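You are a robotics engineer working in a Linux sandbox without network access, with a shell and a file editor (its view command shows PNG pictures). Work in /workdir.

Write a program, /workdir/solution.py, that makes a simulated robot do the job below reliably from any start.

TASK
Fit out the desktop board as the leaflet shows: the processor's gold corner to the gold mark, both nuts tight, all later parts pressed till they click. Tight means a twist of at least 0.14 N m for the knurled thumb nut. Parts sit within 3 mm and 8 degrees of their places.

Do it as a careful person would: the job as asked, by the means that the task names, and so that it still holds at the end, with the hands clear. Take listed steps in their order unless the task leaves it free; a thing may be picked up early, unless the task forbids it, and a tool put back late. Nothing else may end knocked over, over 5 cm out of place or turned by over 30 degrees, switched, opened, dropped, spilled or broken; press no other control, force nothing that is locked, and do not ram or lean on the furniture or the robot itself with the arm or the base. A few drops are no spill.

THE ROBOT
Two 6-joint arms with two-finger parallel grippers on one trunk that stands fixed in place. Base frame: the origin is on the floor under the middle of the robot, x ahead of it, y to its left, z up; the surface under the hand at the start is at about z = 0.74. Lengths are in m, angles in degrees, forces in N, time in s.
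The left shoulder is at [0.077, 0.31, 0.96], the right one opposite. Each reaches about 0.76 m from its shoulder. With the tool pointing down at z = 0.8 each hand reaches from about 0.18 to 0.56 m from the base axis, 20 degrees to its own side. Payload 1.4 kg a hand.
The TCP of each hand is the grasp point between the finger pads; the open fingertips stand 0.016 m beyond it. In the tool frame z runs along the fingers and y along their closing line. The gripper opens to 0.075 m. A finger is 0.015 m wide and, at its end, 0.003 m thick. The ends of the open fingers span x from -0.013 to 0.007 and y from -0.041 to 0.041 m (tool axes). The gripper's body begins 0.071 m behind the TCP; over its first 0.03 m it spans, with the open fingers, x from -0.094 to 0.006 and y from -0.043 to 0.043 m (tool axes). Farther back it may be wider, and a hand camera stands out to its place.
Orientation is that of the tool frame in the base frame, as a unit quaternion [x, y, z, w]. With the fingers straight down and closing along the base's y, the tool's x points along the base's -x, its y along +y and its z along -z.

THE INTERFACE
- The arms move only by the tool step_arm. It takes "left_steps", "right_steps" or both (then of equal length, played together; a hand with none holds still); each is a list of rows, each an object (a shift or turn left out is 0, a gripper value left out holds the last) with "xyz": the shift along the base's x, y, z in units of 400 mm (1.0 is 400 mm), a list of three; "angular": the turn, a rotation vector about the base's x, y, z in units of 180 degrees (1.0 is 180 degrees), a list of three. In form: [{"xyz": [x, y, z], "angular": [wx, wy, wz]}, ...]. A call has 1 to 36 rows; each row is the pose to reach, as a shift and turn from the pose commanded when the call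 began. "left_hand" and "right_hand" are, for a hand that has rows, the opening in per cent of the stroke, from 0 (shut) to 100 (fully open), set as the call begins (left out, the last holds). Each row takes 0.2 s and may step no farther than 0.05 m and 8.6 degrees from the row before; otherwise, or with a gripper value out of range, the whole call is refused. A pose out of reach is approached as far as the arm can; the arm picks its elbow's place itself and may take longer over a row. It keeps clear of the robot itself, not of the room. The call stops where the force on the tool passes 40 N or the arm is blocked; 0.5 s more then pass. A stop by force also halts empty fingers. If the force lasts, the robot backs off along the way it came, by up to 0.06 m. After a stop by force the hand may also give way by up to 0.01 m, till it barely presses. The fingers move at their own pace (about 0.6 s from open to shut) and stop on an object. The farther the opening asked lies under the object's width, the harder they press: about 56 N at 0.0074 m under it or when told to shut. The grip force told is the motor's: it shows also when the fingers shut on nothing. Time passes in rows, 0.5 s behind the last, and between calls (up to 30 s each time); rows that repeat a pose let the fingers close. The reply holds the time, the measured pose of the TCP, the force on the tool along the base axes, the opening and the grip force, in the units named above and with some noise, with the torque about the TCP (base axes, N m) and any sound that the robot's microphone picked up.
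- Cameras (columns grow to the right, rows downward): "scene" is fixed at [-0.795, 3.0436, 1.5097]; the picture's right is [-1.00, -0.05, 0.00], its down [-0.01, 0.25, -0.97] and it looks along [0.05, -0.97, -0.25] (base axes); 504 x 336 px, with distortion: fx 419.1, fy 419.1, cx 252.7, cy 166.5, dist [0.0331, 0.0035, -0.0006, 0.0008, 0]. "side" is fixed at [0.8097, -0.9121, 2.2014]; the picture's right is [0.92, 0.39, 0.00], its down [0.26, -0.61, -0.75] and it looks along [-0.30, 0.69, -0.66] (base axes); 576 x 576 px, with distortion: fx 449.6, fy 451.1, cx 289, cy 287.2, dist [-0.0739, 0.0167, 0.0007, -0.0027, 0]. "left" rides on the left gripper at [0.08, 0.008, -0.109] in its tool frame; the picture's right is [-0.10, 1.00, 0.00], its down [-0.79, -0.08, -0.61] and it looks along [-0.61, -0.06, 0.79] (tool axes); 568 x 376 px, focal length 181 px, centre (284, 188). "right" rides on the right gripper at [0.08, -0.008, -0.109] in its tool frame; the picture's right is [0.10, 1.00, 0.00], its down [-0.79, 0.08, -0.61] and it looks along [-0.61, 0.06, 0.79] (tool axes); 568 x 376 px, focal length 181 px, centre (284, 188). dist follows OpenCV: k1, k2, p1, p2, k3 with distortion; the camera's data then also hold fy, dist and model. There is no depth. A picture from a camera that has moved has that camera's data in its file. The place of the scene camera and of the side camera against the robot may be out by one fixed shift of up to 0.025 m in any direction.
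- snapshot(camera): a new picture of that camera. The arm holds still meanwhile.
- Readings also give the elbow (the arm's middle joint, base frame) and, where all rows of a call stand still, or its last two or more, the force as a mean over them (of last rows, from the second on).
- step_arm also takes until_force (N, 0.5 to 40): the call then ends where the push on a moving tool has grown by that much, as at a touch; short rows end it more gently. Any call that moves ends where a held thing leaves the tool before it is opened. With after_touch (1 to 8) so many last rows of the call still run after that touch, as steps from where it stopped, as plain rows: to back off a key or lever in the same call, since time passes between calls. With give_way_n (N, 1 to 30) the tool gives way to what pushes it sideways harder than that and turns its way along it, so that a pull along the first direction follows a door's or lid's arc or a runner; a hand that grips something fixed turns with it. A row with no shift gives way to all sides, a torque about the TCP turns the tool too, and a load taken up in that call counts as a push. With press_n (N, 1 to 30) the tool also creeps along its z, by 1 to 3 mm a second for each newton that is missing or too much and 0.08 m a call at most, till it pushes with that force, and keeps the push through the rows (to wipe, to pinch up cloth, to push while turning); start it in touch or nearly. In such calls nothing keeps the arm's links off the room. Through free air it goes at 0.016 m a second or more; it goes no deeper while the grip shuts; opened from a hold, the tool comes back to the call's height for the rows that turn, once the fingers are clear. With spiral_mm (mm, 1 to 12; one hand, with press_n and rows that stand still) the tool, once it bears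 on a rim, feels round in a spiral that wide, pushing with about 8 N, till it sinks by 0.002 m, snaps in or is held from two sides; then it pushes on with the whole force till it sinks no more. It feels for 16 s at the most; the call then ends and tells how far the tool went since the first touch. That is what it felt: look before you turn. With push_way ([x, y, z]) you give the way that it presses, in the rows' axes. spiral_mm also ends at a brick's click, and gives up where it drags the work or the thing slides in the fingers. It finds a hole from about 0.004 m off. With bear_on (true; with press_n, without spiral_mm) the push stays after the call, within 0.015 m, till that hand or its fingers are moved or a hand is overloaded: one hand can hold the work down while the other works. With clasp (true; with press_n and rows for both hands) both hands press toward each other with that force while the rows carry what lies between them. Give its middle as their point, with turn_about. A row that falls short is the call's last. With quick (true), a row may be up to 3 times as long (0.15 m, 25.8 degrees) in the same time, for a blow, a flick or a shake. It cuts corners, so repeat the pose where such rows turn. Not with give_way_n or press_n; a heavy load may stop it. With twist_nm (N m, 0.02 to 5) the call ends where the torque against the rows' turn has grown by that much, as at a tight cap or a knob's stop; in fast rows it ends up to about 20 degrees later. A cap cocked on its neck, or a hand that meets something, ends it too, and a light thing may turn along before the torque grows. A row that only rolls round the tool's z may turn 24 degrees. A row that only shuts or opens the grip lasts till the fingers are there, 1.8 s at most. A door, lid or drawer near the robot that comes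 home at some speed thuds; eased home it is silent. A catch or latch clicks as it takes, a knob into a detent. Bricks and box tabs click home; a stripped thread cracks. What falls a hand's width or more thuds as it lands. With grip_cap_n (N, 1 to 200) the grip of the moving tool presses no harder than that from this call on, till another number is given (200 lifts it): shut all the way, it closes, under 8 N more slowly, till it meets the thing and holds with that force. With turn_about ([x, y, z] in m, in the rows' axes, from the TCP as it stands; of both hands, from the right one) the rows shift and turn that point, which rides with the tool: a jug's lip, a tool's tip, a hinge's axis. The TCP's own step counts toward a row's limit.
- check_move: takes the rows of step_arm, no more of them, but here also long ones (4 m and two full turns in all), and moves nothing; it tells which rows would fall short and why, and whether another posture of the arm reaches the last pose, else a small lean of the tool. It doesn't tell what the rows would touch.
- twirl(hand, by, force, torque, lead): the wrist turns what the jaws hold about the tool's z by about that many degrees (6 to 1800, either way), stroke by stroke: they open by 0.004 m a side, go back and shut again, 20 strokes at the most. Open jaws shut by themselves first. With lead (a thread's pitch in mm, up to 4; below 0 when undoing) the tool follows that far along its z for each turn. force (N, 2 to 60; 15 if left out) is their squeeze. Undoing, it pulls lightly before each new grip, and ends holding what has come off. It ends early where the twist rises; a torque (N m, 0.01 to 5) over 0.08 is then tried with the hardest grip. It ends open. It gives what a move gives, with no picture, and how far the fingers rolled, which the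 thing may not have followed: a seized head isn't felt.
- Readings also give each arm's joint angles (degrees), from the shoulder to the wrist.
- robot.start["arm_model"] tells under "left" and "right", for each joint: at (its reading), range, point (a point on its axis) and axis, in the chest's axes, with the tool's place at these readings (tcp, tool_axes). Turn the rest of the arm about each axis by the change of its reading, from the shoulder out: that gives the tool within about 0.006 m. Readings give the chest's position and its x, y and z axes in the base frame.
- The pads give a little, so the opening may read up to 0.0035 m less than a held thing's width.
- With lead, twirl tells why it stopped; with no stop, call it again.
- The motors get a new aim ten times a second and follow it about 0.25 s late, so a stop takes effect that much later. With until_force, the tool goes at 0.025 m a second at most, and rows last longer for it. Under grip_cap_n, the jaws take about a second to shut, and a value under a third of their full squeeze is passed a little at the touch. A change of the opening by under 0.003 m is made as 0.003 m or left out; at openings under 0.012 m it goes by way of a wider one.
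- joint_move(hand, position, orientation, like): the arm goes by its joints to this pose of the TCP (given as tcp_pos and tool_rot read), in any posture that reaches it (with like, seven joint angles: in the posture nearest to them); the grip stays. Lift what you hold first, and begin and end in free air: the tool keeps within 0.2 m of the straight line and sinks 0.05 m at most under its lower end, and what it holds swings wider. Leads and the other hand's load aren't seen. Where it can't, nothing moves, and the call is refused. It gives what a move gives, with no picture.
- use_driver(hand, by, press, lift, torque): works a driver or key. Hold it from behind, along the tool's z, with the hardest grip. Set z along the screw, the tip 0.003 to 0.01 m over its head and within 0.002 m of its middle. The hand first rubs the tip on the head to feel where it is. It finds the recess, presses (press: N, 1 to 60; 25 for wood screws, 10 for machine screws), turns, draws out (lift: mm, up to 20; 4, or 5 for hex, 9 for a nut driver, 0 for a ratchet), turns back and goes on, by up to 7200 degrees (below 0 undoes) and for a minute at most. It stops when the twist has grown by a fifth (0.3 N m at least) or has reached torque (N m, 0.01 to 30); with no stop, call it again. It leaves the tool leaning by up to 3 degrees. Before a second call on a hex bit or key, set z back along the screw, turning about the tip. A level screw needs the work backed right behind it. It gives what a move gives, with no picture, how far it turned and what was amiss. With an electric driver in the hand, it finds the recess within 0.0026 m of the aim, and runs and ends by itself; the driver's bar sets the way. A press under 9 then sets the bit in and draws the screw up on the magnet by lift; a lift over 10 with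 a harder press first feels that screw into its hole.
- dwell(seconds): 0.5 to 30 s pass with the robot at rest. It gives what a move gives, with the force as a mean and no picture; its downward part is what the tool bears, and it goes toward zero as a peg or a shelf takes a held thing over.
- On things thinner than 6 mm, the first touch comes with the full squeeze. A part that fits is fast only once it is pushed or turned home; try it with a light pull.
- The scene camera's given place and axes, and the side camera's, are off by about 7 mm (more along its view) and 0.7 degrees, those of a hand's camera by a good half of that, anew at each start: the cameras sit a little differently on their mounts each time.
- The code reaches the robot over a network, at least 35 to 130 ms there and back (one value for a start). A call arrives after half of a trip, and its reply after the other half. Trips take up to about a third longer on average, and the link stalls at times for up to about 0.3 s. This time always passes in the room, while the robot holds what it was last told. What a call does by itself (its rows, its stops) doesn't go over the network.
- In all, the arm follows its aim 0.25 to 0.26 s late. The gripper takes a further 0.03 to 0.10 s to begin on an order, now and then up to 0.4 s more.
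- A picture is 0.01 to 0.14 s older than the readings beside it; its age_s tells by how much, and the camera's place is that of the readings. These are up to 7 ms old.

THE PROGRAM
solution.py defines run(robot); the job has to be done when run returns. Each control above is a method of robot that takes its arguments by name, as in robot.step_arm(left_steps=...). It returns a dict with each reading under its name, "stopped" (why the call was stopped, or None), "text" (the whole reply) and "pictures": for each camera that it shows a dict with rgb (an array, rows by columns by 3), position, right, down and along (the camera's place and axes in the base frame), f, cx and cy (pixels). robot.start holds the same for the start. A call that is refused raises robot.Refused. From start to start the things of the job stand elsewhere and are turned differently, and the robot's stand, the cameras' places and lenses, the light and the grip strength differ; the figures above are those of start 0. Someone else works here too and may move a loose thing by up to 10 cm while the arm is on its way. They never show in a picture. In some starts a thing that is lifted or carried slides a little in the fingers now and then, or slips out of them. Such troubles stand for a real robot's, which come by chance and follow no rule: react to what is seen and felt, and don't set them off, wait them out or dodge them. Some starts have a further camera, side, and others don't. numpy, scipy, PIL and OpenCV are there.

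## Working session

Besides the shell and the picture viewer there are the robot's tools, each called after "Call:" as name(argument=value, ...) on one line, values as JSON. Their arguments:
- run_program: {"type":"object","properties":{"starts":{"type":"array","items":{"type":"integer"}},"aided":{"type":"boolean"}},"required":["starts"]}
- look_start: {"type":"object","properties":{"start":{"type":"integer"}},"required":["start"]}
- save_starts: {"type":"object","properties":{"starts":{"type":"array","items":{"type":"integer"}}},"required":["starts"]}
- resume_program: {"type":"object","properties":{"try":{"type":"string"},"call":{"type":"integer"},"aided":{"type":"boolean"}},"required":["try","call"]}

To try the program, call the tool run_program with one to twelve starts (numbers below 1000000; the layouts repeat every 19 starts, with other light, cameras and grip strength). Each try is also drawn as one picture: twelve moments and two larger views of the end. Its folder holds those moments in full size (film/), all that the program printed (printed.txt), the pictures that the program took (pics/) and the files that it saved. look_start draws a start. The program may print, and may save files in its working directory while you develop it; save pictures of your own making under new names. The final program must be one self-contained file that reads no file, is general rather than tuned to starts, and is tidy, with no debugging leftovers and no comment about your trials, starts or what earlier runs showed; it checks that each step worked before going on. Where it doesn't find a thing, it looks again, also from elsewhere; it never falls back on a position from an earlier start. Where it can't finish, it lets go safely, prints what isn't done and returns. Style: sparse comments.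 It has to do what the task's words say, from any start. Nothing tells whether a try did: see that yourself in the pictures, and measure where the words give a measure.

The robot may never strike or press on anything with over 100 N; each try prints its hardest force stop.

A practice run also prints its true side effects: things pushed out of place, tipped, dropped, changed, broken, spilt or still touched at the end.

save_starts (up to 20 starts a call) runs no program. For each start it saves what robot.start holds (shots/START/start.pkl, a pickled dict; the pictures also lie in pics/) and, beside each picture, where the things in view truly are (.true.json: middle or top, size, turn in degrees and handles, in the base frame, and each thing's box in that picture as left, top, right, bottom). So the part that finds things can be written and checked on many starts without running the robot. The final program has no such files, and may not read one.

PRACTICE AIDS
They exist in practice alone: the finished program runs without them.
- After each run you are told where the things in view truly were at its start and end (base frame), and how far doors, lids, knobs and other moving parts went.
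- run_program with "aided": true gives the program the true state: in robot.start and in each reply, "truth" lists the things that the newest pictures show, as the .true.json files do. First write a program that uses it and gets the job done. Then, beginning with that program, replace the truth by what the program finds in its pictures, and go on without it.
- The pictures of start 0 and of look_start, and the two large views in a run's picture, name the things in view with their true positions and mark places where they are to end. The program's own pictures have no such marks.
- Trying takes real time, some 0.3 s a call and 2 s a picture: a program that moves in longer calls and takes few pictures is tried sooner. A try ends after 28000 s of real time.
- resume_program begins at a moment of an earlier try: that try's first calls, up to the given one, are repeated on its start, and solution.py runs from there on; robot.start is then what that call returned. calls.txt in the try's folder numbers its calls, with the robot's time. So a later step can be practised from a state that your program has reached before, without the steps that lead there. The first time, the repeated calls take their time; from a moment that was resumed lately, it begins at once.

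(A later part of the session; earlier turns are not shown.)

```bash
cd /workdir && sed -n 1,192p src/c_models.py | cut -c1-220 | grep -n -A14 "^def fan\|^def cell\|^def disc\|^def box\|^def mark" | head -120; sed -n 1,60p src/b_render.py
```

```text
99:def fan():
100-    return [box(58, 58, (0, 14.7), BLACK), disc((0, 0), 55, (0, 14.72), (38, 38, 38), 2, False, 20),
101-            disc((0, 0), 18, (0, 14.8), (230, 160, 110), 2, False, 16)] + [
102-        disc((x, y), 4, (0, 15), SILVER, 2, False, 8) for x in (-24.5, 24.5) for y in (-24.5, 24.5)]
103-
104-
105-def square_sink():
106-    places = np.linspace(-16.4, 16.4, 7)
107-    return [box(36, 36, (0, 4), np.multiply(GOLD, 0.5))] + [
108-        box(3.2, 3.2, (4, 15), np.multiply(GOLD, 0.8), (x, y)) for x in places for y in places]
109-
110-
111-def long_sink_outline():
112-    return [box(14, 56, (0, 9.7), GREY), box(14, 56, (9.7, 24), np.multiply(GREY, 0.7))]
113-
--
119:def cell():
120-    return [disc((0, 10), 20, 3.2, SILVER, axis=0, sides=20)]
121-
122-
123:def cell_top():
124-    angles = np.radians(np.linspace(-23.6, 203.6, 13))
125-    return [prism(np.c_[10.1 * np.cos(angles), 10 + 10.1 * np.sin(angles)], 0, 3.2, SILVER)]
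126-
127-
128-def drive():
129-    return [box(22, 80, (0, 2), (40, 90, 55)), box(21, (35, 40), (0, 2.05), GOLD, hard=False),
130-            box(18.3, (-36.4, 32.2), (2, 3.5), (215, 215, 215)), box((5.4, 9.15), (-36.4, 32.2), (2, 3.53), (40, 80, 150), hard=False)]
131-
132-
133-def drive_sink():
134-    return [box(22, 80, (0, 11), (42, 66, 116))]
135-
136-
137-def memory():

# ---------------------------------------------------------------- solids and their pictures

WIDTH, HEIGHT, FOCAL = 568, 376, 181.0
CENTRE = np.array([283.5, 187.5])


class Solid:
    """A convex body within planes. One that isn't hard is only a mark on another."""

    def __init__(self, normals, offsets, corners, colour, hard=True):
        self.normals, self.offsets, self.corners, self.colour, self.hard = normals, offsets, corners, colour, hard


def prism(outline, axis, extent, colour, hard=True):
    """A polygon drawn out along an axis. Here and below lengths are given in mm."""
    outline = np.array(outline, float) * MM
    i, j = (axis + 1) % 3, (axis + 2) % 3
    edges = np.roll(outline, -1, 0) - outline
    out = np.c_[edges[:, 1], -edges[:, 0]] / norm(edges)[:, None]
    out *= np.sign(out[0] @ (outline[0] - outline.mean(0)))
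    low, high = sorted(np.array(span(extent)) * MM)
    normals, corners = np.zeros((len(out) + 2, 3)), np.zeros((2 * len(out), 3))
    normals[:-2, [i, j]], normals[-2:, axis] = out, (-1, 1)
    corners[:, [i, j]], corners[:, axis] = np.tile(outline, (2, 1)), np.repeat([low, high], len(out))
    return Solid(normals, np.r_[(out * outline).sum(1), -low, high], corners, colour, hard)


def taper(first, last, colour, hard=True):
    """The body between two level rectangles, each given as x bounds, y bounds and z."""
    corners = np.array([[(x, y, z) for x, y in ((a, c), (b, c), (b, d), (a, d))] for (a, b), (c, d), z in (first, last)]) * MM
    normals = np.vstack([np.cross(np.roll(corners[0], -1, 0) - corners[0], corners[1] - corners[0]), Z, Z])
    points = np.vstack([corners[0], corners[:, 0]])
    normals *= (np.sign(((points - corners.mean((0, 1))) * normals).sum(1)) / norm(normals))[:, None]
    return Solid(normals, (normals * points).sum(1), corners.reshape(8, 3), colour, hard)


def span(extent):
    return (-extent / 2, extent / 2) if np.isscalar(extent) else tuple(extent)


def box(x, y, z, colour, at=(0, 0), hard=True):
    """Each extent is a pair of bounds, or one size about the middle."""
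    (x0, x1), (y0, y1) = np.add(span(x), at[0]), np.add(span(y), at[1])
    return prism([(x0, y0), (x1, y0), (x1, y1), (x0, y1)], 2, z, colour, hard)


def disc(at, diameter, extent, colour, axis=2, hard=True, sides=12):
    angles = (np.arange(sides) + 0.5) * 2 * np.pi / sides
    outline = np.add(at, 1.015 * diameter / 2 * np.c_[np.cos(angles), np.sin(angles)])
    return prism(outline, axis, extent, colour, hard)


class Model:
    def __init__(self, solids):
        self.solids = solids
        self.normals = np.vstack([s.normals for s in solids])
        self.offsets = np.concatenate([s.offsets for s in solids])
        self.colours = np.vstack([np.tile(s.colour, (len(s.offsets), 1)) for s in solids]).astype(np.float32)
        self.ends = np.cumsum([0] + [len(s.offsets) for s in solids])
```

```bash
cd /workdir && cat src/h_seek.py && sed -n 95,158p src/e_calib.py
```

```text
# ---------------------------------------------------------------- finding a part's pose from a rough guess

class Pattern:
    """What a part looks like in one view, for rating many poses near a given one."""

    def __init__(self, kind, T, view, others, reach):
        self.kind, self.camera, self.count = kind, view.camera, 0
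        self.frame = frame = window(view.camera, apply(T, kind.model.corners), reach)
        if min(frame[2] - frame[0], frame[3] - frame[1]) < 12:
            return
        colours, face, near, _ = render([(kind.plain, T)], view.camera, frame)
        colours[0] = 400
        drawn = blur(shrink(colours[face], 2), 0.7)
        at, normals = Edges.strongest(drawn, np.ones(drawn.shape[:2], bool), 1, 200)
        if len(at) < 8:
            return
        depth = 1 / np.maximum(cv2.dilate(near, np.ones((7, 7)))[2 * at[:, 1].astype(int), 2 * at[:, 0].astype(int)], 1)
        edges = apply(inv(T), view.camera[:3, 3] + rays(view.camera, at + frame[:2]) * depth[:, None])
        doubled = np.c_[normals[:, 0] ** 2 - normals[:, 1] ** 2, 2 * normals[:, 0] * normals[:, 1]]
        weights = 1 / (np.exp(-norm(at[:, None] - at) ** 2 / 60) * (1.2 + doubled @ doubled.T)).sum(1) ** 0.7
        self.doubled, self.count = np.float32(doubled * weights[:, None] / weights.sum()), len(at)
        inside = np.argwhere(cv2.erode(np.uint8(face > 0), np.ones((3, 3))))
        inside = np.random.default_rng(0).permutation(inside if len(inside) else np.argwhere(face > 0))[:80]
        faces = apply(inv(T), view.camera[:3, 3] + rays(view.camera, (inside[:, ::-1] - 0.5) / 2 + frame[:2]) / near[tuple(inside.T)][:, None])
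        self.points = np.float32(np.vstack([edges, faces]).T)
        palette, self.shades = np.unique(kind.plain.colours[face[tuple(inside.T)] - 1], axis=0, return_inverse=True)
        self.read(view, others, palette)

    def read(self, view, others, palette):
        """Maps of the picture: the way its edges run, how well it goes with each colour, and what hides the part."""
        image, frame = view.crop(self.frame), self.frame
        gx, gy = [cv2.Scharr(blur(np.sqrt(image + 8), 0.7), cv2.CV_32F, *d) / 32 for d in ((1, 0), (0, 1))]
        xx, yy, xy = (gx * gx).sum(2), (gy * gy).sum(2), (gx * gy).sum(2)
        ways = np.dstack([xx - yy, 2 * xy]) / (xx + yy + 0.06)[..., None]
        seen = tones(blur(image, 0.6))
        alike = np.array([np.exp(likeness(seen, 0.8 * colour, 0.7, 0.35, 0.1) / 2) for colour in palette])
        alike -= alike.mean((1, 2), keepdims=True)
        front = render(others, view.camera, frame, 1)[2] + 1000 * np.float32(view.blocked[frame[1]:frame[3], frame[0]:frame[2]])
        border = ((1, 1), (1, 1))
        self.ways = [np.pad(w, border + ((0, 0),)) for w in (1.5 * blur(ways, 1.8), ways)]
        self.alike, self.front = np.pad(alike, ((0, 0),) + border), np.pad(front, border)

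    def rate(self, poses, fine):
        """How well the edges and colours agree, and the share of the edges that is in sight."""
        M, n = np.float32(inv(self.camera) @ poses), self.count
        local = M[:, :3, :3] @ self.points + M[:, :3, 3:]
        near = 1 / np.maximum(local[:, 2], 0.004)
        u, v = [np.clip(local[:, k] * near * FOCAL + np.float32(CENTRE[k] - self.frame[k] + 1.5), 0,
                        self.front.shape[1 - k] - 1).astype(np.int32) for k in (0, 1)]
        shown = self.front[v, u] < near * 1.005
        edges = np.einsum('pnk,nk->pn', self.ways[fine][v[:, :n], u[:, :n]], self.doubled)
        colours = self.alike[self.shades.ravel(), v[:, n:], u[:, n:]] * shown[:, n:]
        return np.array([(edges * shown[:, :n]).sum(1) + colours.mean(1) / 2, shown[:, :n] @ norm(self.doubled)])


def seek(kind, prior, narrow, wide, views, others):
    """The best fit of a part's pose. It most likely lies within the narrow covariance, else within the wide one.

    The fit's look tells how well it agrees with what is in sight, and seen how much of the part that is."""
    root, chance = np.linalg.cholesky(wide), np.random.default_rng(0)
    place = lambda steps: pose(rotmat(steps @ root[3:].T) @ prior[:3, :3], prior[:3, 3] + steps @ root[:3].T)
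    corners = kind.model.boxes.reshape(-1, 3)[::1 + len(kind.model.boxes) // 3]
    pixels = lambda poses: np.hstack([project(v.camera, apply(poses, corners)) for v in views])
    motion = (pixels(place(np.eye(6))) - pixels(prior[None])).reshape(6, -1)
    metric = 2 * motion @ motion.T / motion.shape[1]
    patterns = [Pattern(kind, prior, v, others(v), min(6 + 2 * np.sqrt(np.trace(metric)), 40)) for v in views]
    rated = lambda poses, fine: np.array([np.zeros((2, len(poses)))] + [p.rate(poses, fine) for p in patterns if p.count])

    def rate(steps, fine):
        agreement, seen = rated(place(steps), fine).sum(0) / len(views)
        return agreement - 0.25 * seen - 0.006 * (steps ** 2).sum(1)

    def distinct(steps, scores, apart, count):
        kept = []
        while len(kept) < count and np.isfinite(scores.max()):
            kept.append(scores.argmax())
            gaps = steps - steps[kept[-1]]
            scores = np.where(((gaps @ metric) * gaps).sum(1) < apart ** 2, -np.inf, scores)
        return steps[kept]

    steps = chance.normal(size=(1200, 6)) * np.linspace(0, 1.5, 1200)[:, None]
    steps = distinct(steps, rate(steps, 0), 2, 30)
    for size, fine, count in ((1.3, 0, 30), (1, 0, 16), (0.7, 1, 16), (0.5, 1, 10), (0.35, 1, 10)):
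        shakes = chance.normal(size=(len(steps), 20, 6)) @ np.linalg.cholesky(np.linalg.inv(metric / size ** 2 + 6 * np.eye(6))).T
        tries = steps[:, None] + shakes * np.minimum(np.arange(20) / 10, 1)[:, None]
        scores = rate(tries.reshape(-1, 6), fine).reshape(len(steps), -1)
        steps = distinct(tries[np.arange(len(steps)), scores.argmax(1)], scores.max(1), 1.2, count)
    scores = rate(steps, 1)
    fits = [Fit(kind.model, prior, wide, views, others, (1, 1), T, 0.015) for T in place(steps[scores > scores.max() - 0.08][:2])]
    fits.append(Fit(kind.model, prior, narrow, views, others, (1, 1), None, 0.015))
    for fit in fits:
        agreement, seen = rated(fit.T[None], 1)[..., 0].T
        fit.look, fit.seen, fit.surprise = agreement.sum() / (seen.sum() + 0.08), seen.max(), fit is not fits[-1]
        fit.worth = rate(np.linalg.solve(root, difference(fit.T, prior))[None], 1)[0] + fit.share / 3 - 0.09 * fit.surprise
        fit.sure = fit.look > 0.33 and fit.look + fit.share / 2 > 0.72 + 0.1 * fit.surprise and fit.seen > 0.15
    return max(fits, key=lambda f: f.worth)


def dot_up(kind, T, views, others):
    """The buzzer's pose, turned end for end if the pictures show its dot on the other end. Other parts stay as they are."""
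    vote, model = 0, kind.model
    rings = np.array([r * rz(a * 30 * DEG)[0] for r in (0, 0.001, 0.002, 0.0042) for a in range(12)])
    for view, end in itertools.product(views * (kind.name == 'buzzer'), (1, -1)):
        points = apply(T, rings + model.middle + end * (model.high[2] - model.middle[2]) * Z)
        back, frame = view.camera[:3, 3] - points[0], window(view.camera, points, 2)
        facing = end * T[:3, 2] @ back / norm(back)
        if facing > 0.4 and in_sight(view, points, view.blocked).all():
            u, v = np.round(project(view.camera, points) - frame[:2]).astype(int).T
            if render(others(view), view.camera, frame, 1)[2][v, u].max() < 1 / apply(inv(view.camera), points)[:, 2].min():
                grey = view.crop(frame).mean(2)[v, u]
                vote += end * facing * np.clip(np.log(grey[:36].max() / np.median(grey[36:]) / 1.45), -0.2, 0.3)
                note('dot', end, facing, grey[:36].max(), np.median(grey[36:]))
    return T @ pose(rx(np.pi), 2 * model.middle) if vote < -0.04 else T
    def predict(self, view):
        """Places the view's camera, and tells how uncertain the board's pose is in it."""
        terms = self.terms(view.side, view.q, view.lag)
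        cameras, J, jitter = self.camera_model(view.side, view.q[None], terms[None])
        view.camera, view.tool = cameras[0], cameras[0] @ inv(self.mount(view.side))
        return J[0] @ self.covariance @ J[0].T + jitter[0] + spread(0.2, 0.02)

    def add_board(self, view, fit):
        noise = np.linalg.inv(fit.information + np.linalg.inv(spread(30, 20))) + spread(0.15, 0.03)
        self.sightings[view.side].append((view.q, self.terms(view.side, view.q, view.lag), inv(view.camera) @ fit.T, noise))

    def add_fingers(self, side, seen, information):
        self.fingers[side].append((seen, information))

    def solve(self, rounds=2):
        for _ in range(rounds):
            H, g = self.precision.copy(), self.precision @ (self.x - self.prior)
            for side in SIDE:
                if self.sightings[side]:
                    q, terms, seen, noise = [np.array(a) for a in zip(*self.sightings[side])]
                    cameras, J, jitter = self.camera_model(side, q, terms)
                    boards, board = cameras @ seen, self.board
                    r = np.c_[boards[:, :3, 3] - board[:3, 3], rotvec(boards[:, :3, :3] @ board[:3, :3].T)]
                    W = np.linalg.inv(noise + jitter)
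                    if len(r) > 5:
                        W /= 1 + np.einsum('ni,nij,nj->n', r, W, r)[:, None, None] / 20
                    H += np.einsum('nia,nib->ab', J, W @ J)
                    g += np.einsum('nia,nij,nj->a', J, W, r)
                mount, columns = self.mount(side), self.columns(side)[2]
                J = carry(-mount[:3, 3]) @ np.kron(np.eye(2), mount[:3, :3])
                for seen, W in self.fingers[side]:
                    H[columns, columns] += J.T @ W @ J
                    g[columns] += J.T @ W @ difference(mount @ seen, np.eye(4))
            self.covariance = np.linalg.inv(H)
            self.x = self.x - self.covariance @ g


def ground_map(view, z, corner, size, pitch):
    """The picture as seen from above on the level z, with x along the rows and y down the columns."""
    x, y = np.meshgrid(*[c + np.arange(n) * pitch for c, n in zip(corner, size)])
    points = np.stack([x, y, np.full_like(x, z)], -1)
    pixels = project(view.camera, points)
    seen = ((points - view.camera[:3, 3]) @ view.camera[:3, 2] > 0.01) & (pixels > 0).all(-1)
    seen &= (pixels < (WIDTH - 1, HEIGHT - 1)).all(-1) & (sample(view.blocked, pixels) == 0)
    return sample(view.crop((0, 0, WIDTH, HEIGHT)), pixels), seen


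def search_board(view):
    """Rough poses of the board in a picture, the likeliest first."""
    pitch, corner, half = 0.003, np.array([0.25, -0.42]), 50
    image, seen = ground_map(view, BOARD_Z, corner, (210, 250), pitch)
    image[~seen] = np.median(image[seen], 0)
    found = []
    for yaw, size in itertools.product(np.arange(-15, 16, 5) * DEG, (0.9, 1.0, 1.1)):
        above = pose(np.diag([1., -1, -1]), (0, 0, pitch * FOCAL / size))
        frame = (WIDTH // 2 - half, HEIGHT // 2 - half, WIDTH // 2 + half, HEIGHT // 2 + half)
        colours, face, _, _ = render([(BOARD, pose(rz(yaw)))], above, frame)
        colours[0] = MAT
        score = cv2.matchTemplate(blur(image, 1.2), blur(shrink(colours[face], 2)[::-1], 1.2), cv2.TM_CCOEFF_NORMED)
        _, best, _, at = cv2.minMaxLoc(score)
        centre, eye = np.r_[corner + (np.add(at, half) - 0.5) * pitch, BOARD_Z], view.camera[:3, 3]
        found.append((best, pose(rz(yaw), eye + (centre - eye) / size)))
    return [T for _, T in sorted(found, key=lambda f: -f[0])]
```

```bash
cd /workdir && sed -n 1,94p src/e_calib.py && cat src/z_dev.py | cut -c1-200 && cat tools/ed.py tools/dev.py
```

```text
# ---------------------------------------------------------------- calibration of the arms

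def carry(offset):
    """Maps a step about one point to the same motion about a point offset from it."""
    A = np.broadcast_to(np.eye(6), offset.shape[:-1] + (6, 6)).copy()
    A[..., :3, 3:] = np.cross(offset[..., None, :], np.eye(3))
    return A


class Calibration:
    """Joint errors, the arms' bases, the camera mounts and the board's pose, fitted to all sightings so far.

    A joint's error is an offset plus terms in its load, its backlash and its angle."""

    JOINT_MEAN = DEG * np.ravel([[0.03, 0.73, -0.51, -0.3, 0, -0.4], [0, 0.01, 0.18, 0.22, -0.08, -0.03],
                                 [-0.07, -0.06, -0.01, 0.03, -0.06, 0.03], [0.53, -0.04, 0.1, 0.27, -0.76, -0.12],
                                 [-1.14, -0.72, 0.22, -0.29, 0.36, 0], [1.83, 1.33, 0.32, 0.12, 0.87, -0.07]])
    JOINT_SD = DEG * np.ravel([[0.15, 0.2, 0.15, 0.2, 0.2, 0.2], [0.01, 0.01, 0.015, 0.05, 0.1, 0.2], [0.025] * 6,
                               [0.1] * 6, [0.12] * 6, [0.15] * 6])
    # Each row is one cause of error, with its share in the six offsets (degrees) and in the base's place (mm).
    CAUSES = np.array([[0.06, -0.06, 0.24, 2.2, 0, 0, 9.9, -0.8, -0.7], [-0.43, -0.12, 0.06, 0, 1.5, 0, 0, -1.2, 0],
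                       [0, 0, 0.04, 0, 0, 2.2, 0.25, -1, 0.3], [0, 0, 0.3, 0, 0, 0, 1.6, 0, 0.4]])
    BASE_MEAN, BASE_SD = np.array([[0.4, 0.8, 1], [0.7, 1, 0.9]]) * MM
    MOUNT_SD = np.r_[0.003, 0.003, 0.007, np.full(3, 0.3 * DEG)]
    BOARD_SD = np.r_[0.1, 0.1, 0.002, 0.05 * DEG, 0.05 * DEG, 8 * DEG]
    JITTER = DEG * np.array([0.08, 0.03, 0.04, 0.08, 0.08, 0.07])
    SIZE = len(JOINT_SD) + 9

    def __init__(self, mounts):
        self.nominal = dict(mounts, board=pose(p=(0.54, -0.05, BOARD_Z)))
        self.covariance = np.diag(np.r_[np.tile(np.r_[self.JOINT_SD, self.BASE_SD, self.MOUNT_SD], 2), self.BOARD_SD] ** 2)
        for side in SIDE:
            joints, base, _ = self.columns(side)
            causes = np.zeros((len(self.CAUSES), len(self.covariance)))
            causes[:, joints][:, :6], causes[:, base] = self.CAUSES[:, :6] * DEG, self.CAUSES[:, 6:] * MM
            self.covariance += causes.T @ causes
        self.precision = np.linalg.inv(self.covariance)
        self.x = self.prior = np.r_[np.tile(np.r_[self.JOINT_MEAN, self.BASE_MEAN, np.zeros(6)], 2), np.zeros(6)]
        self.sightings = {side: [] for side in SIDE}
        self.fingers = {side: [] for side in SIDE}

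    def columns(self, side):
        end = self.SIZE * (1 + (side == 'right'))
        return slice(end - self.SIZE, end - 9), slice(end - 9, end - 6), slice(end - 6, end)

    @staticmethod
    def terms(side, q, lag):
        swing = q - (0, 0.7, 0, 0.3, 0, 0)
        waves = np.sin(swing), 1 - np.cos(swing), np.sin(2 * swing) - 2 * np.sin(swing)
        return np.hstack([np.diag(t) for t in (np.ones(6), weight_torque(side, q), lag, *waves)])

    @property
    def board(self):
        return moved(self.nominal['board'], self.x[-6:])

    def base(self, side):
        return self.x[self.columns(side)[1]]

    def mount(self, side):
        return self.nominal[side] @ moved(np.eye(4), self.x[self.columns(side)[2]])

    def error(self, side, q, lag=np.zeros(6)):
        return self.terms(side, q, lag) @ self.x[self.columns(side)[0]]

    def tool(self, side, q, lag=np.zeros(6)):
        """Where the tool truly is at these readings."""
        return shifted(fk(side, q + self.error(side, q, lag)), self.base(side))

    def reach(self, side, T):
        """Roughly the readings at which the tool has these poses, and the room to their limits."""
        error = self.error(side, DEG * np.array([0, 45, -20, 40, 0, 0]))
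        q, room = ik(side, shifted(T, -self.base(side)), error)
        return q - error, room

    def readings(self, side, T, lag=np.zeros(6)):
        true = q = ik(side, shifted(T, -self.base(side)))[0]
        for _ in range(3):
            q = true - self.error(side, q, lag)
        return q

    def camera_model(self, side, q, terms):
        """Cameras, and how the board's apparent pose depends on the unknowns and on the joints."""
        joints, base, mount = self.columns(side)
        tools, origins, axes = chain(side, q + terms @ self.x[joints])
        cameras, centre = shifted(tools, self.x[base]) @ self.mount(side), self.board[:3, 3]
        by_joint = np.concatenate([np.cross(axes, centre - self.x[base] - origins), axes], 2).transpose(0, 2, 1)
        axes = np.zeros((len(q), 6, 6))
        axes[:, :3, :3] = axes[:, 3:, 3:] = cameras[:, :3, :3]
        J = np.zeros((len(q), 6, len(self.x)))
        J[..., joints], J[..., mount] = by_joint @ terms, carry(centre - cameras[:, :3, 3]) @ axes
        J[:, :3, base], J[..., -6:] = np.eye(3), -np.eye(6)
        return cameras, J, (by_joint * self.JITTER ** 2) @ by_joint.transpose(0, 2, 1)


import pickle, time, os, traceback, resource
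np.set_printoptions(precision=2, suppress=True, linewidth=170)
class Budget(BaseException): pass
BEGAN = time.time(); LIMIT = []; LOG = []; NOW = [0, 0]; SHOTS = []
class Spy:
    def __init__(s, robot, n=0): s._r, s.start, s.Refused, s.n = robot, robot.start, robot.Refused, n
    def __getattr__(s, name):
        def call(**kw):
            s.n += 1
            if LIMIT and (s.n > LIMIT[0] or time.time() > LIMIT[1]): LIMIT.clear(); s.n -= 1; raise Budget()
            r = getattr(s._r, name)(**kw)
            if name == 'snapshot': TRUTH[:] = (lambda t: t['things'] if isinstance(t, dict) else t)(r.get('truth') or [])
            NOW[:] = s.n, r.get('t', NOW[1])
            t = ' | '.join(x for x in extra(r).split(' | ') if 'allow a turn' not in x and 'so far' not in x).replace('; the commanded pose is now the measured one','') if name != 'snapshot' else ''
            if t: note('!!', t[:300])
            LOG.append((s.n, name, {k: v for k, v in kw.items() if 'steps' not in k}, {k: v for k, v in r.items() if k != 'pictures'}))
            return r
        return call
    def __reduce__(s): return (int, (s.n,))
def extra(r):
    return ' | '.join(l for l in r['text'].split('\n') if not re.match(r'(t:|chest|(left|right)[_ ](tcp_pos|tool_rot|ft_|grip_w|finger_f|joint|elbow|mean))', l))
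def plain(o): return {k: v for k, v in o.__dict__.items()}
import sys,types
def _register():
    m=sys.modules['sol']=types.ModuleType('sol');m.__dict__.update(globals())
    for c in list(globals().values()):
        if isinstance(c,type) and c.__module__==__name__: c.__module__='sol'
        if isinstance(c,types.FunctionType) and c.__module__==__name__: c.__module__='sol'
def dump(o,name): _register();pickle.dump(o,open(name,'wb'))
class _Load(pickle.Unpickler):
    def find_class(s,m,n): return globals()[n] if m in('sol','__main__') and n in globals() else super().find_class(m,n)
def undump(name): _register();return _Load(open(name,'rb')).load()
def mmdeg(d): return np.r_[d[:3]*1e3,d[3:]/DEG]

def fmt(a):
    if isinstance(a,list) and a and isinstance(a[0],float): return ' '.join('%.1f'%x for x in a)+';'
    if isinstance(a,(list,tuple)): return '('+' '.join(fmt(x) for x in a)+')'
    if isinstance(a,np.ndarray):
        if a.shape==(4,4): return 'at%s z%s y%s'%((a[:3,3]*1e3).round().astype(int),a[:3,2].round(2),a[:3,1].round(2))
        if a.shape==(6,) and a.dtype.kind=='i': return ''.join('+' if x>0 else '-' for x in a)
        if a.shape==(6,): return str(mmdeg(a).round(1))
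        return str((a*1e3).round(1))+'mm' if a.dtype.kind=='f' and abs(a).max()<.09 else str(a.round(2))
    if isinstance(a,(float,np.floating)): return '%.1fmm'%(a*1e3) if 0<abs(a)<.09 else '%.2f'%a if abs(a)<20 else '%.0f'%a
    return str(a)
RUNS=[];TRUTH=[]
NAMES={'processor':'processor','socket frame':'frame','cooler':'finned','thumb nut':'nut','fan':'cooler fan','memory stick':'memory','start button':'start','security module':'secur'}
def err(part,T):
    th=TRUTH
    if not th: return ''
    m=apply(T,part.model.middle);th=[t for t in th if NAMES.get(part.kind.name,part.kind.name) in t['name']]
    if not th: return 'E?'
    t=min(th,key=lambda t:norm(m-t['centre']))
    return 'E(%.0f %.0f %.0f t%.0f/%.0f)'%(*(m-t['centre'])*1e3,np.arccos(np.clip(T[2,2],-1,1))/DEG,t['tilt'])
def note(*a,view=None,show=()):
    if a[0]=='run': return RUNS.append(a[1:]+(NOW[0],))
    open('notes.txt','a').write('%d %.0fs '%tuple(NOW)+' '.join(fmt(x) for x in a)+'\n')
    if view is not None: SHOTS.append((NOW[0],a[0],dict(plain(view),hand=None,backdrop=None,strange=None,blocked=None,pixels=cv2.imencode('.jpg',view.pixels,[1,94,cv2.IMWRITE_JPEG_SAMPLING_FACTOR,cv2.
JOB=[]
def save(job,name='state',logs=True):
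    lib=job.library;job.library={};sc=job.scene
    if sc:
        for v in sc.views: v.backdrop=v.strange=None
        keep=sc.views,sc.floor;sc.floor=None
        if name!='after_survey': sc.views=[]
    dump(job,name+'.pkl');job.library=lib
    if sc: sc.views,sc.floor=keep
    if SHOTS or LOG: dump((SHOTS,LOG,RUNS),'log_%05d.pkl'%NOW[0]);SHOTS.clear();LOG.clear();RUNS.clear()
    note('saved',name,'cpu %.0f'%time.process_time(),'rss %d'%(resource.getrusage(0).ru_maxrss>>10))
def logs(run,a=0,b=99999):
    import glob
    out=[[],[],[]];first=0
    for f in sorted(glob.glob(glob.glob('/workdir/runs/%s*'%run)[0]+'/log_*.pkl')):
        last=int(f[-9:-4])
        if last>=a and first<=b:
            for o,x in zip(out,undump(f)): o+=x
        first=last
    return out
def resume(robot,path):
    KINDS=leaflet();job=undump(path);spy=Spy(robot,job.hands['left'].robot);JOB[:]=[job]
    for h in job.hands.values(): h.robot=spy
    for k in job.kinds:
        new=[n for st in KINDS for n in st if n.name==k.name][0];k.__dict__.update(new.__dict__)
    for p in job.scene.parts: p.model=p.kind.model;p.__dict__.setdefault('presses',0);p.__dict__.setdefault('layings',0)
    job.scene.floor=Terrain([(BOARD,job.scene.board)]+job.scene.pads)
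    for h in job.hands.values(): h.__dict__.setdefault('adrift',False);h.__dict__.setdefault('board',None)
    return job
def begin(robot):
    job=Job(Spy(robot));JOB[:]=[job];return job
def shot(view,name): cv2.imwrite(name+'.png',view.pixels[::-1,::-1,::-1])

def guard(job,f):
    import traceback
    try: f()
    except Exception as e: note('EXC',traceback.format_exc()[-500:] if not isinstance(e,Stuck) else repr(e));print('EXC',repr(e)[:200],NOW)
    save(job)
def nth(job,name,k):
    kind=[q for q in job.kinds if q.name==name][0];return [p for p in job.scene.parts if p.kind is kind][k]

def whole(job,names=None,skip=(),budget=210,minutes=85):
    res=[]
    for step in job.steps:
        parts=[p for p in job.scene.parts if p.kind in step]
        for part in parts+parts[:1]*bool(step[0].stop):
            kind=part.kind;k=[p for p in parts if p.kind is kind].index(part)
            if names and not any(kind.name.startswith(n) for n in names) and part.state!='seated':
                job.scene.walls.append((kind.model,job.scene.board@part.seat));continue
            if part.fast or kind.name in skip or time.time()>BEGAN+minutes*60: continue
            note('=====',kind.name,k);t=NOW[0];LIMIT[:]=[t+budget+(160 if kind.stop else 0),BEGAN+minutes*60+240]
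            try: job.fit_part(part)
            except (Exception,Budget) as e: note('EXC',traceback.format_exc()[-600:] if not isinstance(e,(Stuck,Budget)) else repr(e))
            LIMIT.clear();ok=part.fast or job.waits(part);res.append('%s:%d'%(kind.name[:4] if ok else kind.name[:4].upper(),NOW[0]-t))
            if not ok:
                note('FAILED' if time.time()<BEGAN+minutes*60+240 else 'TIME',kind.name)
                if time.time()>BEGAN+minutes*60: break
                for h in job.hands.values():
                    if h.part is not None:
                        try: h.glide(shifted(h.tool,.02*Z));job.lay_down(h)
                        except Exception as e:
                            note('DROPPED',repr(e))
                            if h.part is not None: h.part.lose(None);h.part=None
                            h.grip(.075)
                if kind.name=='cooler': skip=skip+('thumb nut','fan')
                if kind.name=='thumb nut': skip=skip+('thumb nut',)
            save(job,'after_'+kind.name.replace(' ','_')+str(k or ''),False)
    note('RESULT',' '.join(res));print(' '.join(res));save(job)
def sub(f,a,b,n=1):
    s=open('/workdir/src/'+f).read();assert a in s,(f,a);open('/workdir/src/'+f,'w').write(s.replace(a,b) if n==0 else s.replace(a,b,n))
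def between(f,a,b,new):
    s=open('/workdir/src/'+f).read();i=s.index(a);j=s.index(b,i+1) if b else len(s);open('/workdir/src/'+f,'w').write(s[:i]+new+s[j:])
exec(open('/workdir/tools/base.py').read());exec(open('/workdir/src/z_dev.py').read())
def note(*a,view=None,show=()):
    if a[0]!='run': print(' '.join(fmt(x) for x in a))
class NoRobot:
    start=None;Refused=Exception
def job_of(run,name='state'): return resume(NoRobot(),glob.glob('runs/%s*'%run)[0]+'/%s.pkl'%name)
def put(hand,T,opening=None):
    hand.q=hand.aim=hand.cal.readings(hand.side,T)
    if opening is not None: hand.opening=opening
def synth(job,camera,extra=()):
    th=job.scene.around()+list(extra)
    for h in job.hands.values():
        th+=[(fingers(h.opening),h.tool),(palm(h.opening),h.tool)]+([(h.part.model,h.load)] if h.part else [])
    th=[(m,T) for m,T in th if apply(inv(camera)@T,m.corners)[:,2].min()>0.003 or m is BOARD]
    c,f,n,o=render(th,camera,(0,0,568,376),1);c[0]=MAT
    return np.clip(c[f],0,255).astype(np.uint8)[::-1,::-1].copy()
def view_of(d):
    v=View.__new__(View);v.__dict__.update(d);v.pixels=cv2.imdecode(d['pixels'],1);v.blocked=np.zeros((HEIGHT,WIDTH),np.uint8)
    v.hand=[(fingers(v.opening),v.tool),(fingers(v.other[1]),v.other[0])];return v
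```

```bash
cd /workdir && grep -n -A12 "^def weight_torque\|^def chain" src/a_geom.py; grep -n -A14 "^def outline_mask\|^def bodies_of" src/*.py | cut -d- -f3- | cut -c1-170; grep -n "blocked" src/*.py | cut -c1-150; cat t86.py t131.py
```

```text
102:def chain(side, q):
103-    """Tool pose, joint origins and joint axes, for one set of joint angles or an array of them."""
104-    p, R, origins, axes = shoulder(side) + 0 * q[..., :3], RAKE, [], []
105-    for j in range(6):
106-        R = R @ turn(AXES[j], q[..., j])
107-        origins.append(p)
108-        axes.append(R[..., AXES[j]])
109-        p = p + R @ LINKS[j]
110-    return pose(R @ TOOL, p), np.stack(origins, -2), np.stack(axes, -2)
111-
112-
113-def fk(side, q):
114-    return chain(side, q)[0]
--
155:def weight_torque(side, q):
156-    T, origins, axes = chain(side, q)
157-    centres = np.array([origins[1:3].mean(0), origins[2:4].mean(0), 0.3 * origins[3] + 0.7 * origins[4],
158-                        apply(T, np.array([-0.044, 0, -0.15])), apply(T, np.array([-0.035, 0, -0.09]))])
159-    weights = -9.81 * np.array([1.4, 1.0, 0.45, 0.4, 0.65])[:, None] * Z
160-    return np.array([axes[j] @ np.cross(centres - origins[j], weights)[max(0, j - 1):].sum(0) for j in range(6)])
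161-
src/h_find.py:20:def outline_mask(camera, bodies, margin=0):
    """The pixels that convex bodies cover, each given by its corners."""
    mask = np.zeros((HEIGHT, WIDTH), np.uint8)
    for corners in bodies:
        if ((corners - camera[:3, 3]) @ camera[:3, 2]).max() > 0.004:
            cv2.fillConvexPoly(mask, cv2.convexHull(np.round(project(camera, corners) * 4).astype(np.int32)), 1, shift=2)
    return cv2.dilate(mask, np.ones((2 * margin + 1,) * 2))


src/h_find.py:29:def bodies_of(things):
    return [apply(T, corners) for model, T in things for corners in model.hulls]


def balance(view, cast, board):
    """Sets the view's gain so that the mat, the pads and the table have their usual colours."""
    v, u = np.mgrid[2:HEIGHT:5, 2:WIDTH:5].reshape(2, -1)
    sight = rays(view.camera, np.c_[u, v].astype(float))
    ground = view.camera[:3, 3] + sight * ((TABLE_Z - view.camera[2, 3]) / np.minimum(sight[:, 2], -1e-6))[:, None]
    ground = abs(apply(inv(board), ground)[:, :2])
    usable = (ground < (0.21, 0.4)).all(1) & (ground > 0.135).any(1) & (view.blocked[v, u] == 0)
    pixels, gain = view.pixels[v[usable], u[usable]].astype(np.float32), cast
    for gloss in (0.3, 0.2, 0.15) if len(pixels) else ():
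        fits = np.array([likeness(tones(pixels / gain), colour, 0.4, gloss) for colour in GROUNDS])
        ratios = (pixels / GROUNDS[fits.argmax(0)])[fits.max(0) > -3]
src/d_track.py:12:        self.blocked = np.zeros((HEIGHT, WIDTH), np.uint8)
src/d_track.py:62:            colours = tint(colours, face, zoom, behind, real, view.blocked[frame[1]:frame[3], frame[0]:frame[2]] == 0)
src/d_track.py:67:        usable = (own > 0) & (rest < own * 1.002) & (view.blocked[frame[1]:frame[3], frame[0]:frame[2]] == 0)
src/e_calib.py:138:    seen &= (pixels < (WIDTH - 1, HEIGHT - 1)).all(-1) & (sample(view.blocked, pixels) == 0)
src/h_find.py:39:    usable = (ground < (0.21, 0.4)).all(1) & (ground > 0.135).any(1) & (view.blocked[v, u] == 0)
src/h_seek.py:40:        front = render(others, view.camera, frame, 1)[2] + 1000 * np.float32(view.blocked[frame[1]:frame[3], frame[0]:frame[2]])
src/h_seek.py:109:        if facing > 0.4 and in_sight(view, points, view.blocked).all():
src/j_scene.py:27:        return view.blocked | outline_mask(view.camera, bodies_of([(BOARD, self.board)] + view.hand + self.walls), 1)
src/m_hand.py:257:        view.blocked = outline_mask(view.camera, bodies + bodies_of([(palm(view.opening), view.tool)]), 3)
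src/n_look.py:39:        camera, blocked = view.camera, view.blocked
src/n_look.py:40:        view.camera, view.blocked = self.cal.mount(view.side), blocked | (np.arange(HEIGHT) >= 232)[:, None]
src/n_look.py:47:        view.camera, view.blocked = camera, blocked
src/z_dev.py:58:    if view is not None: SHOTS.append((NOW[0],a[0],dict(plain(view),hand=None,backdrop=None,strange=None,blocked=None,pixels=cv2.imenc
exec(open('/workdir/tools/off.py').read())
def note(*a,**k): pass
names=sys.argv[2].split(',') if len(sys.argv)>2 else None
for s in eval(sys.argv[1]):
    job=layout(s);job.grasps=grasps_cached;out=[]
    for part in job.scene.parts:
        if not names or part.kind.name.startswith(tuple(names)):
            pl=job.planner(part);e=min(x.min() for x in pl.ends.values());res=[]
            b=Planner.best
            def best(s_,st):
                r=b(s_,st);res.append(r);raise Done
            Planner.best=best
            try: part.T is None or job.pick(part,pl)
            except Done: pass
            Planner.best=b
            out.append('%s %.0f/%s'%(part.kind.name[:4],e,'?' if not res else '%.0f'%res[0].cost+'h'*(res[0].taker is not None)+'r'*(res[0].rest is not None)))
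        part.T=job.scene.board@part.seat;part.state='seated'
    print(s,(job.scene.board[:2,3]*1e3).round().astype(int),' '.join(out),flush=True)
print('rss',resource.getrusage(0).ru_maxrss>>10)
exec(open('/workdir/tools/dev.py').read())
def note(*a,**k): pass
def at(run,state,call):
    job=job_of(run,state);S,L,R=logs(run,call-5,call);r=[r for n,_,_,r in L if n<=call and 'left_tcp_pos' in r][-1]
    for h in job.hands.values(): h.read(r);h.aim=h.q
    return job
old=Hand.route
def route(s,start,goal,terrain,opening,detour):
    path=np.linspace(start,goal,25);print(s.side,(start/DEG).round(),(goal/DEG).round(),fmt(s.cal.tool(s.side,goal)),opening,(s.room(path,terrain,opening)*1e3).round(),(s.room(np.array([start,goal]),terrain,opening)*1e3).round(1))
    return old(s,start,goal,terrain,opening,detour)
Hand.route=route
job=at('047_start98','after_stick_drive',609)
try: job.locate(nth(job,'drive heat sink',0))
except Exception as e: print(traceback.format_exc()[-300:])
job=at('047_start95','after_start_button',524);p=nth(job,'wireless module',0);h=job.hands['right']
S,L,R=logs('047_start95',525,525);sh=[s for s in S if s[0]==525][0];T=sh[3][0][1]
h.part=p;p.state='held';h.grasp=Grasps((inv(h.tool)@T)[None],np.array([.03]),np.zeros(1),np.array([.016]))
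try: job.hands['left'].park(job.scene.terrain([p]))
except Exception as e: print(traceback.format_exc()[-300:])
```

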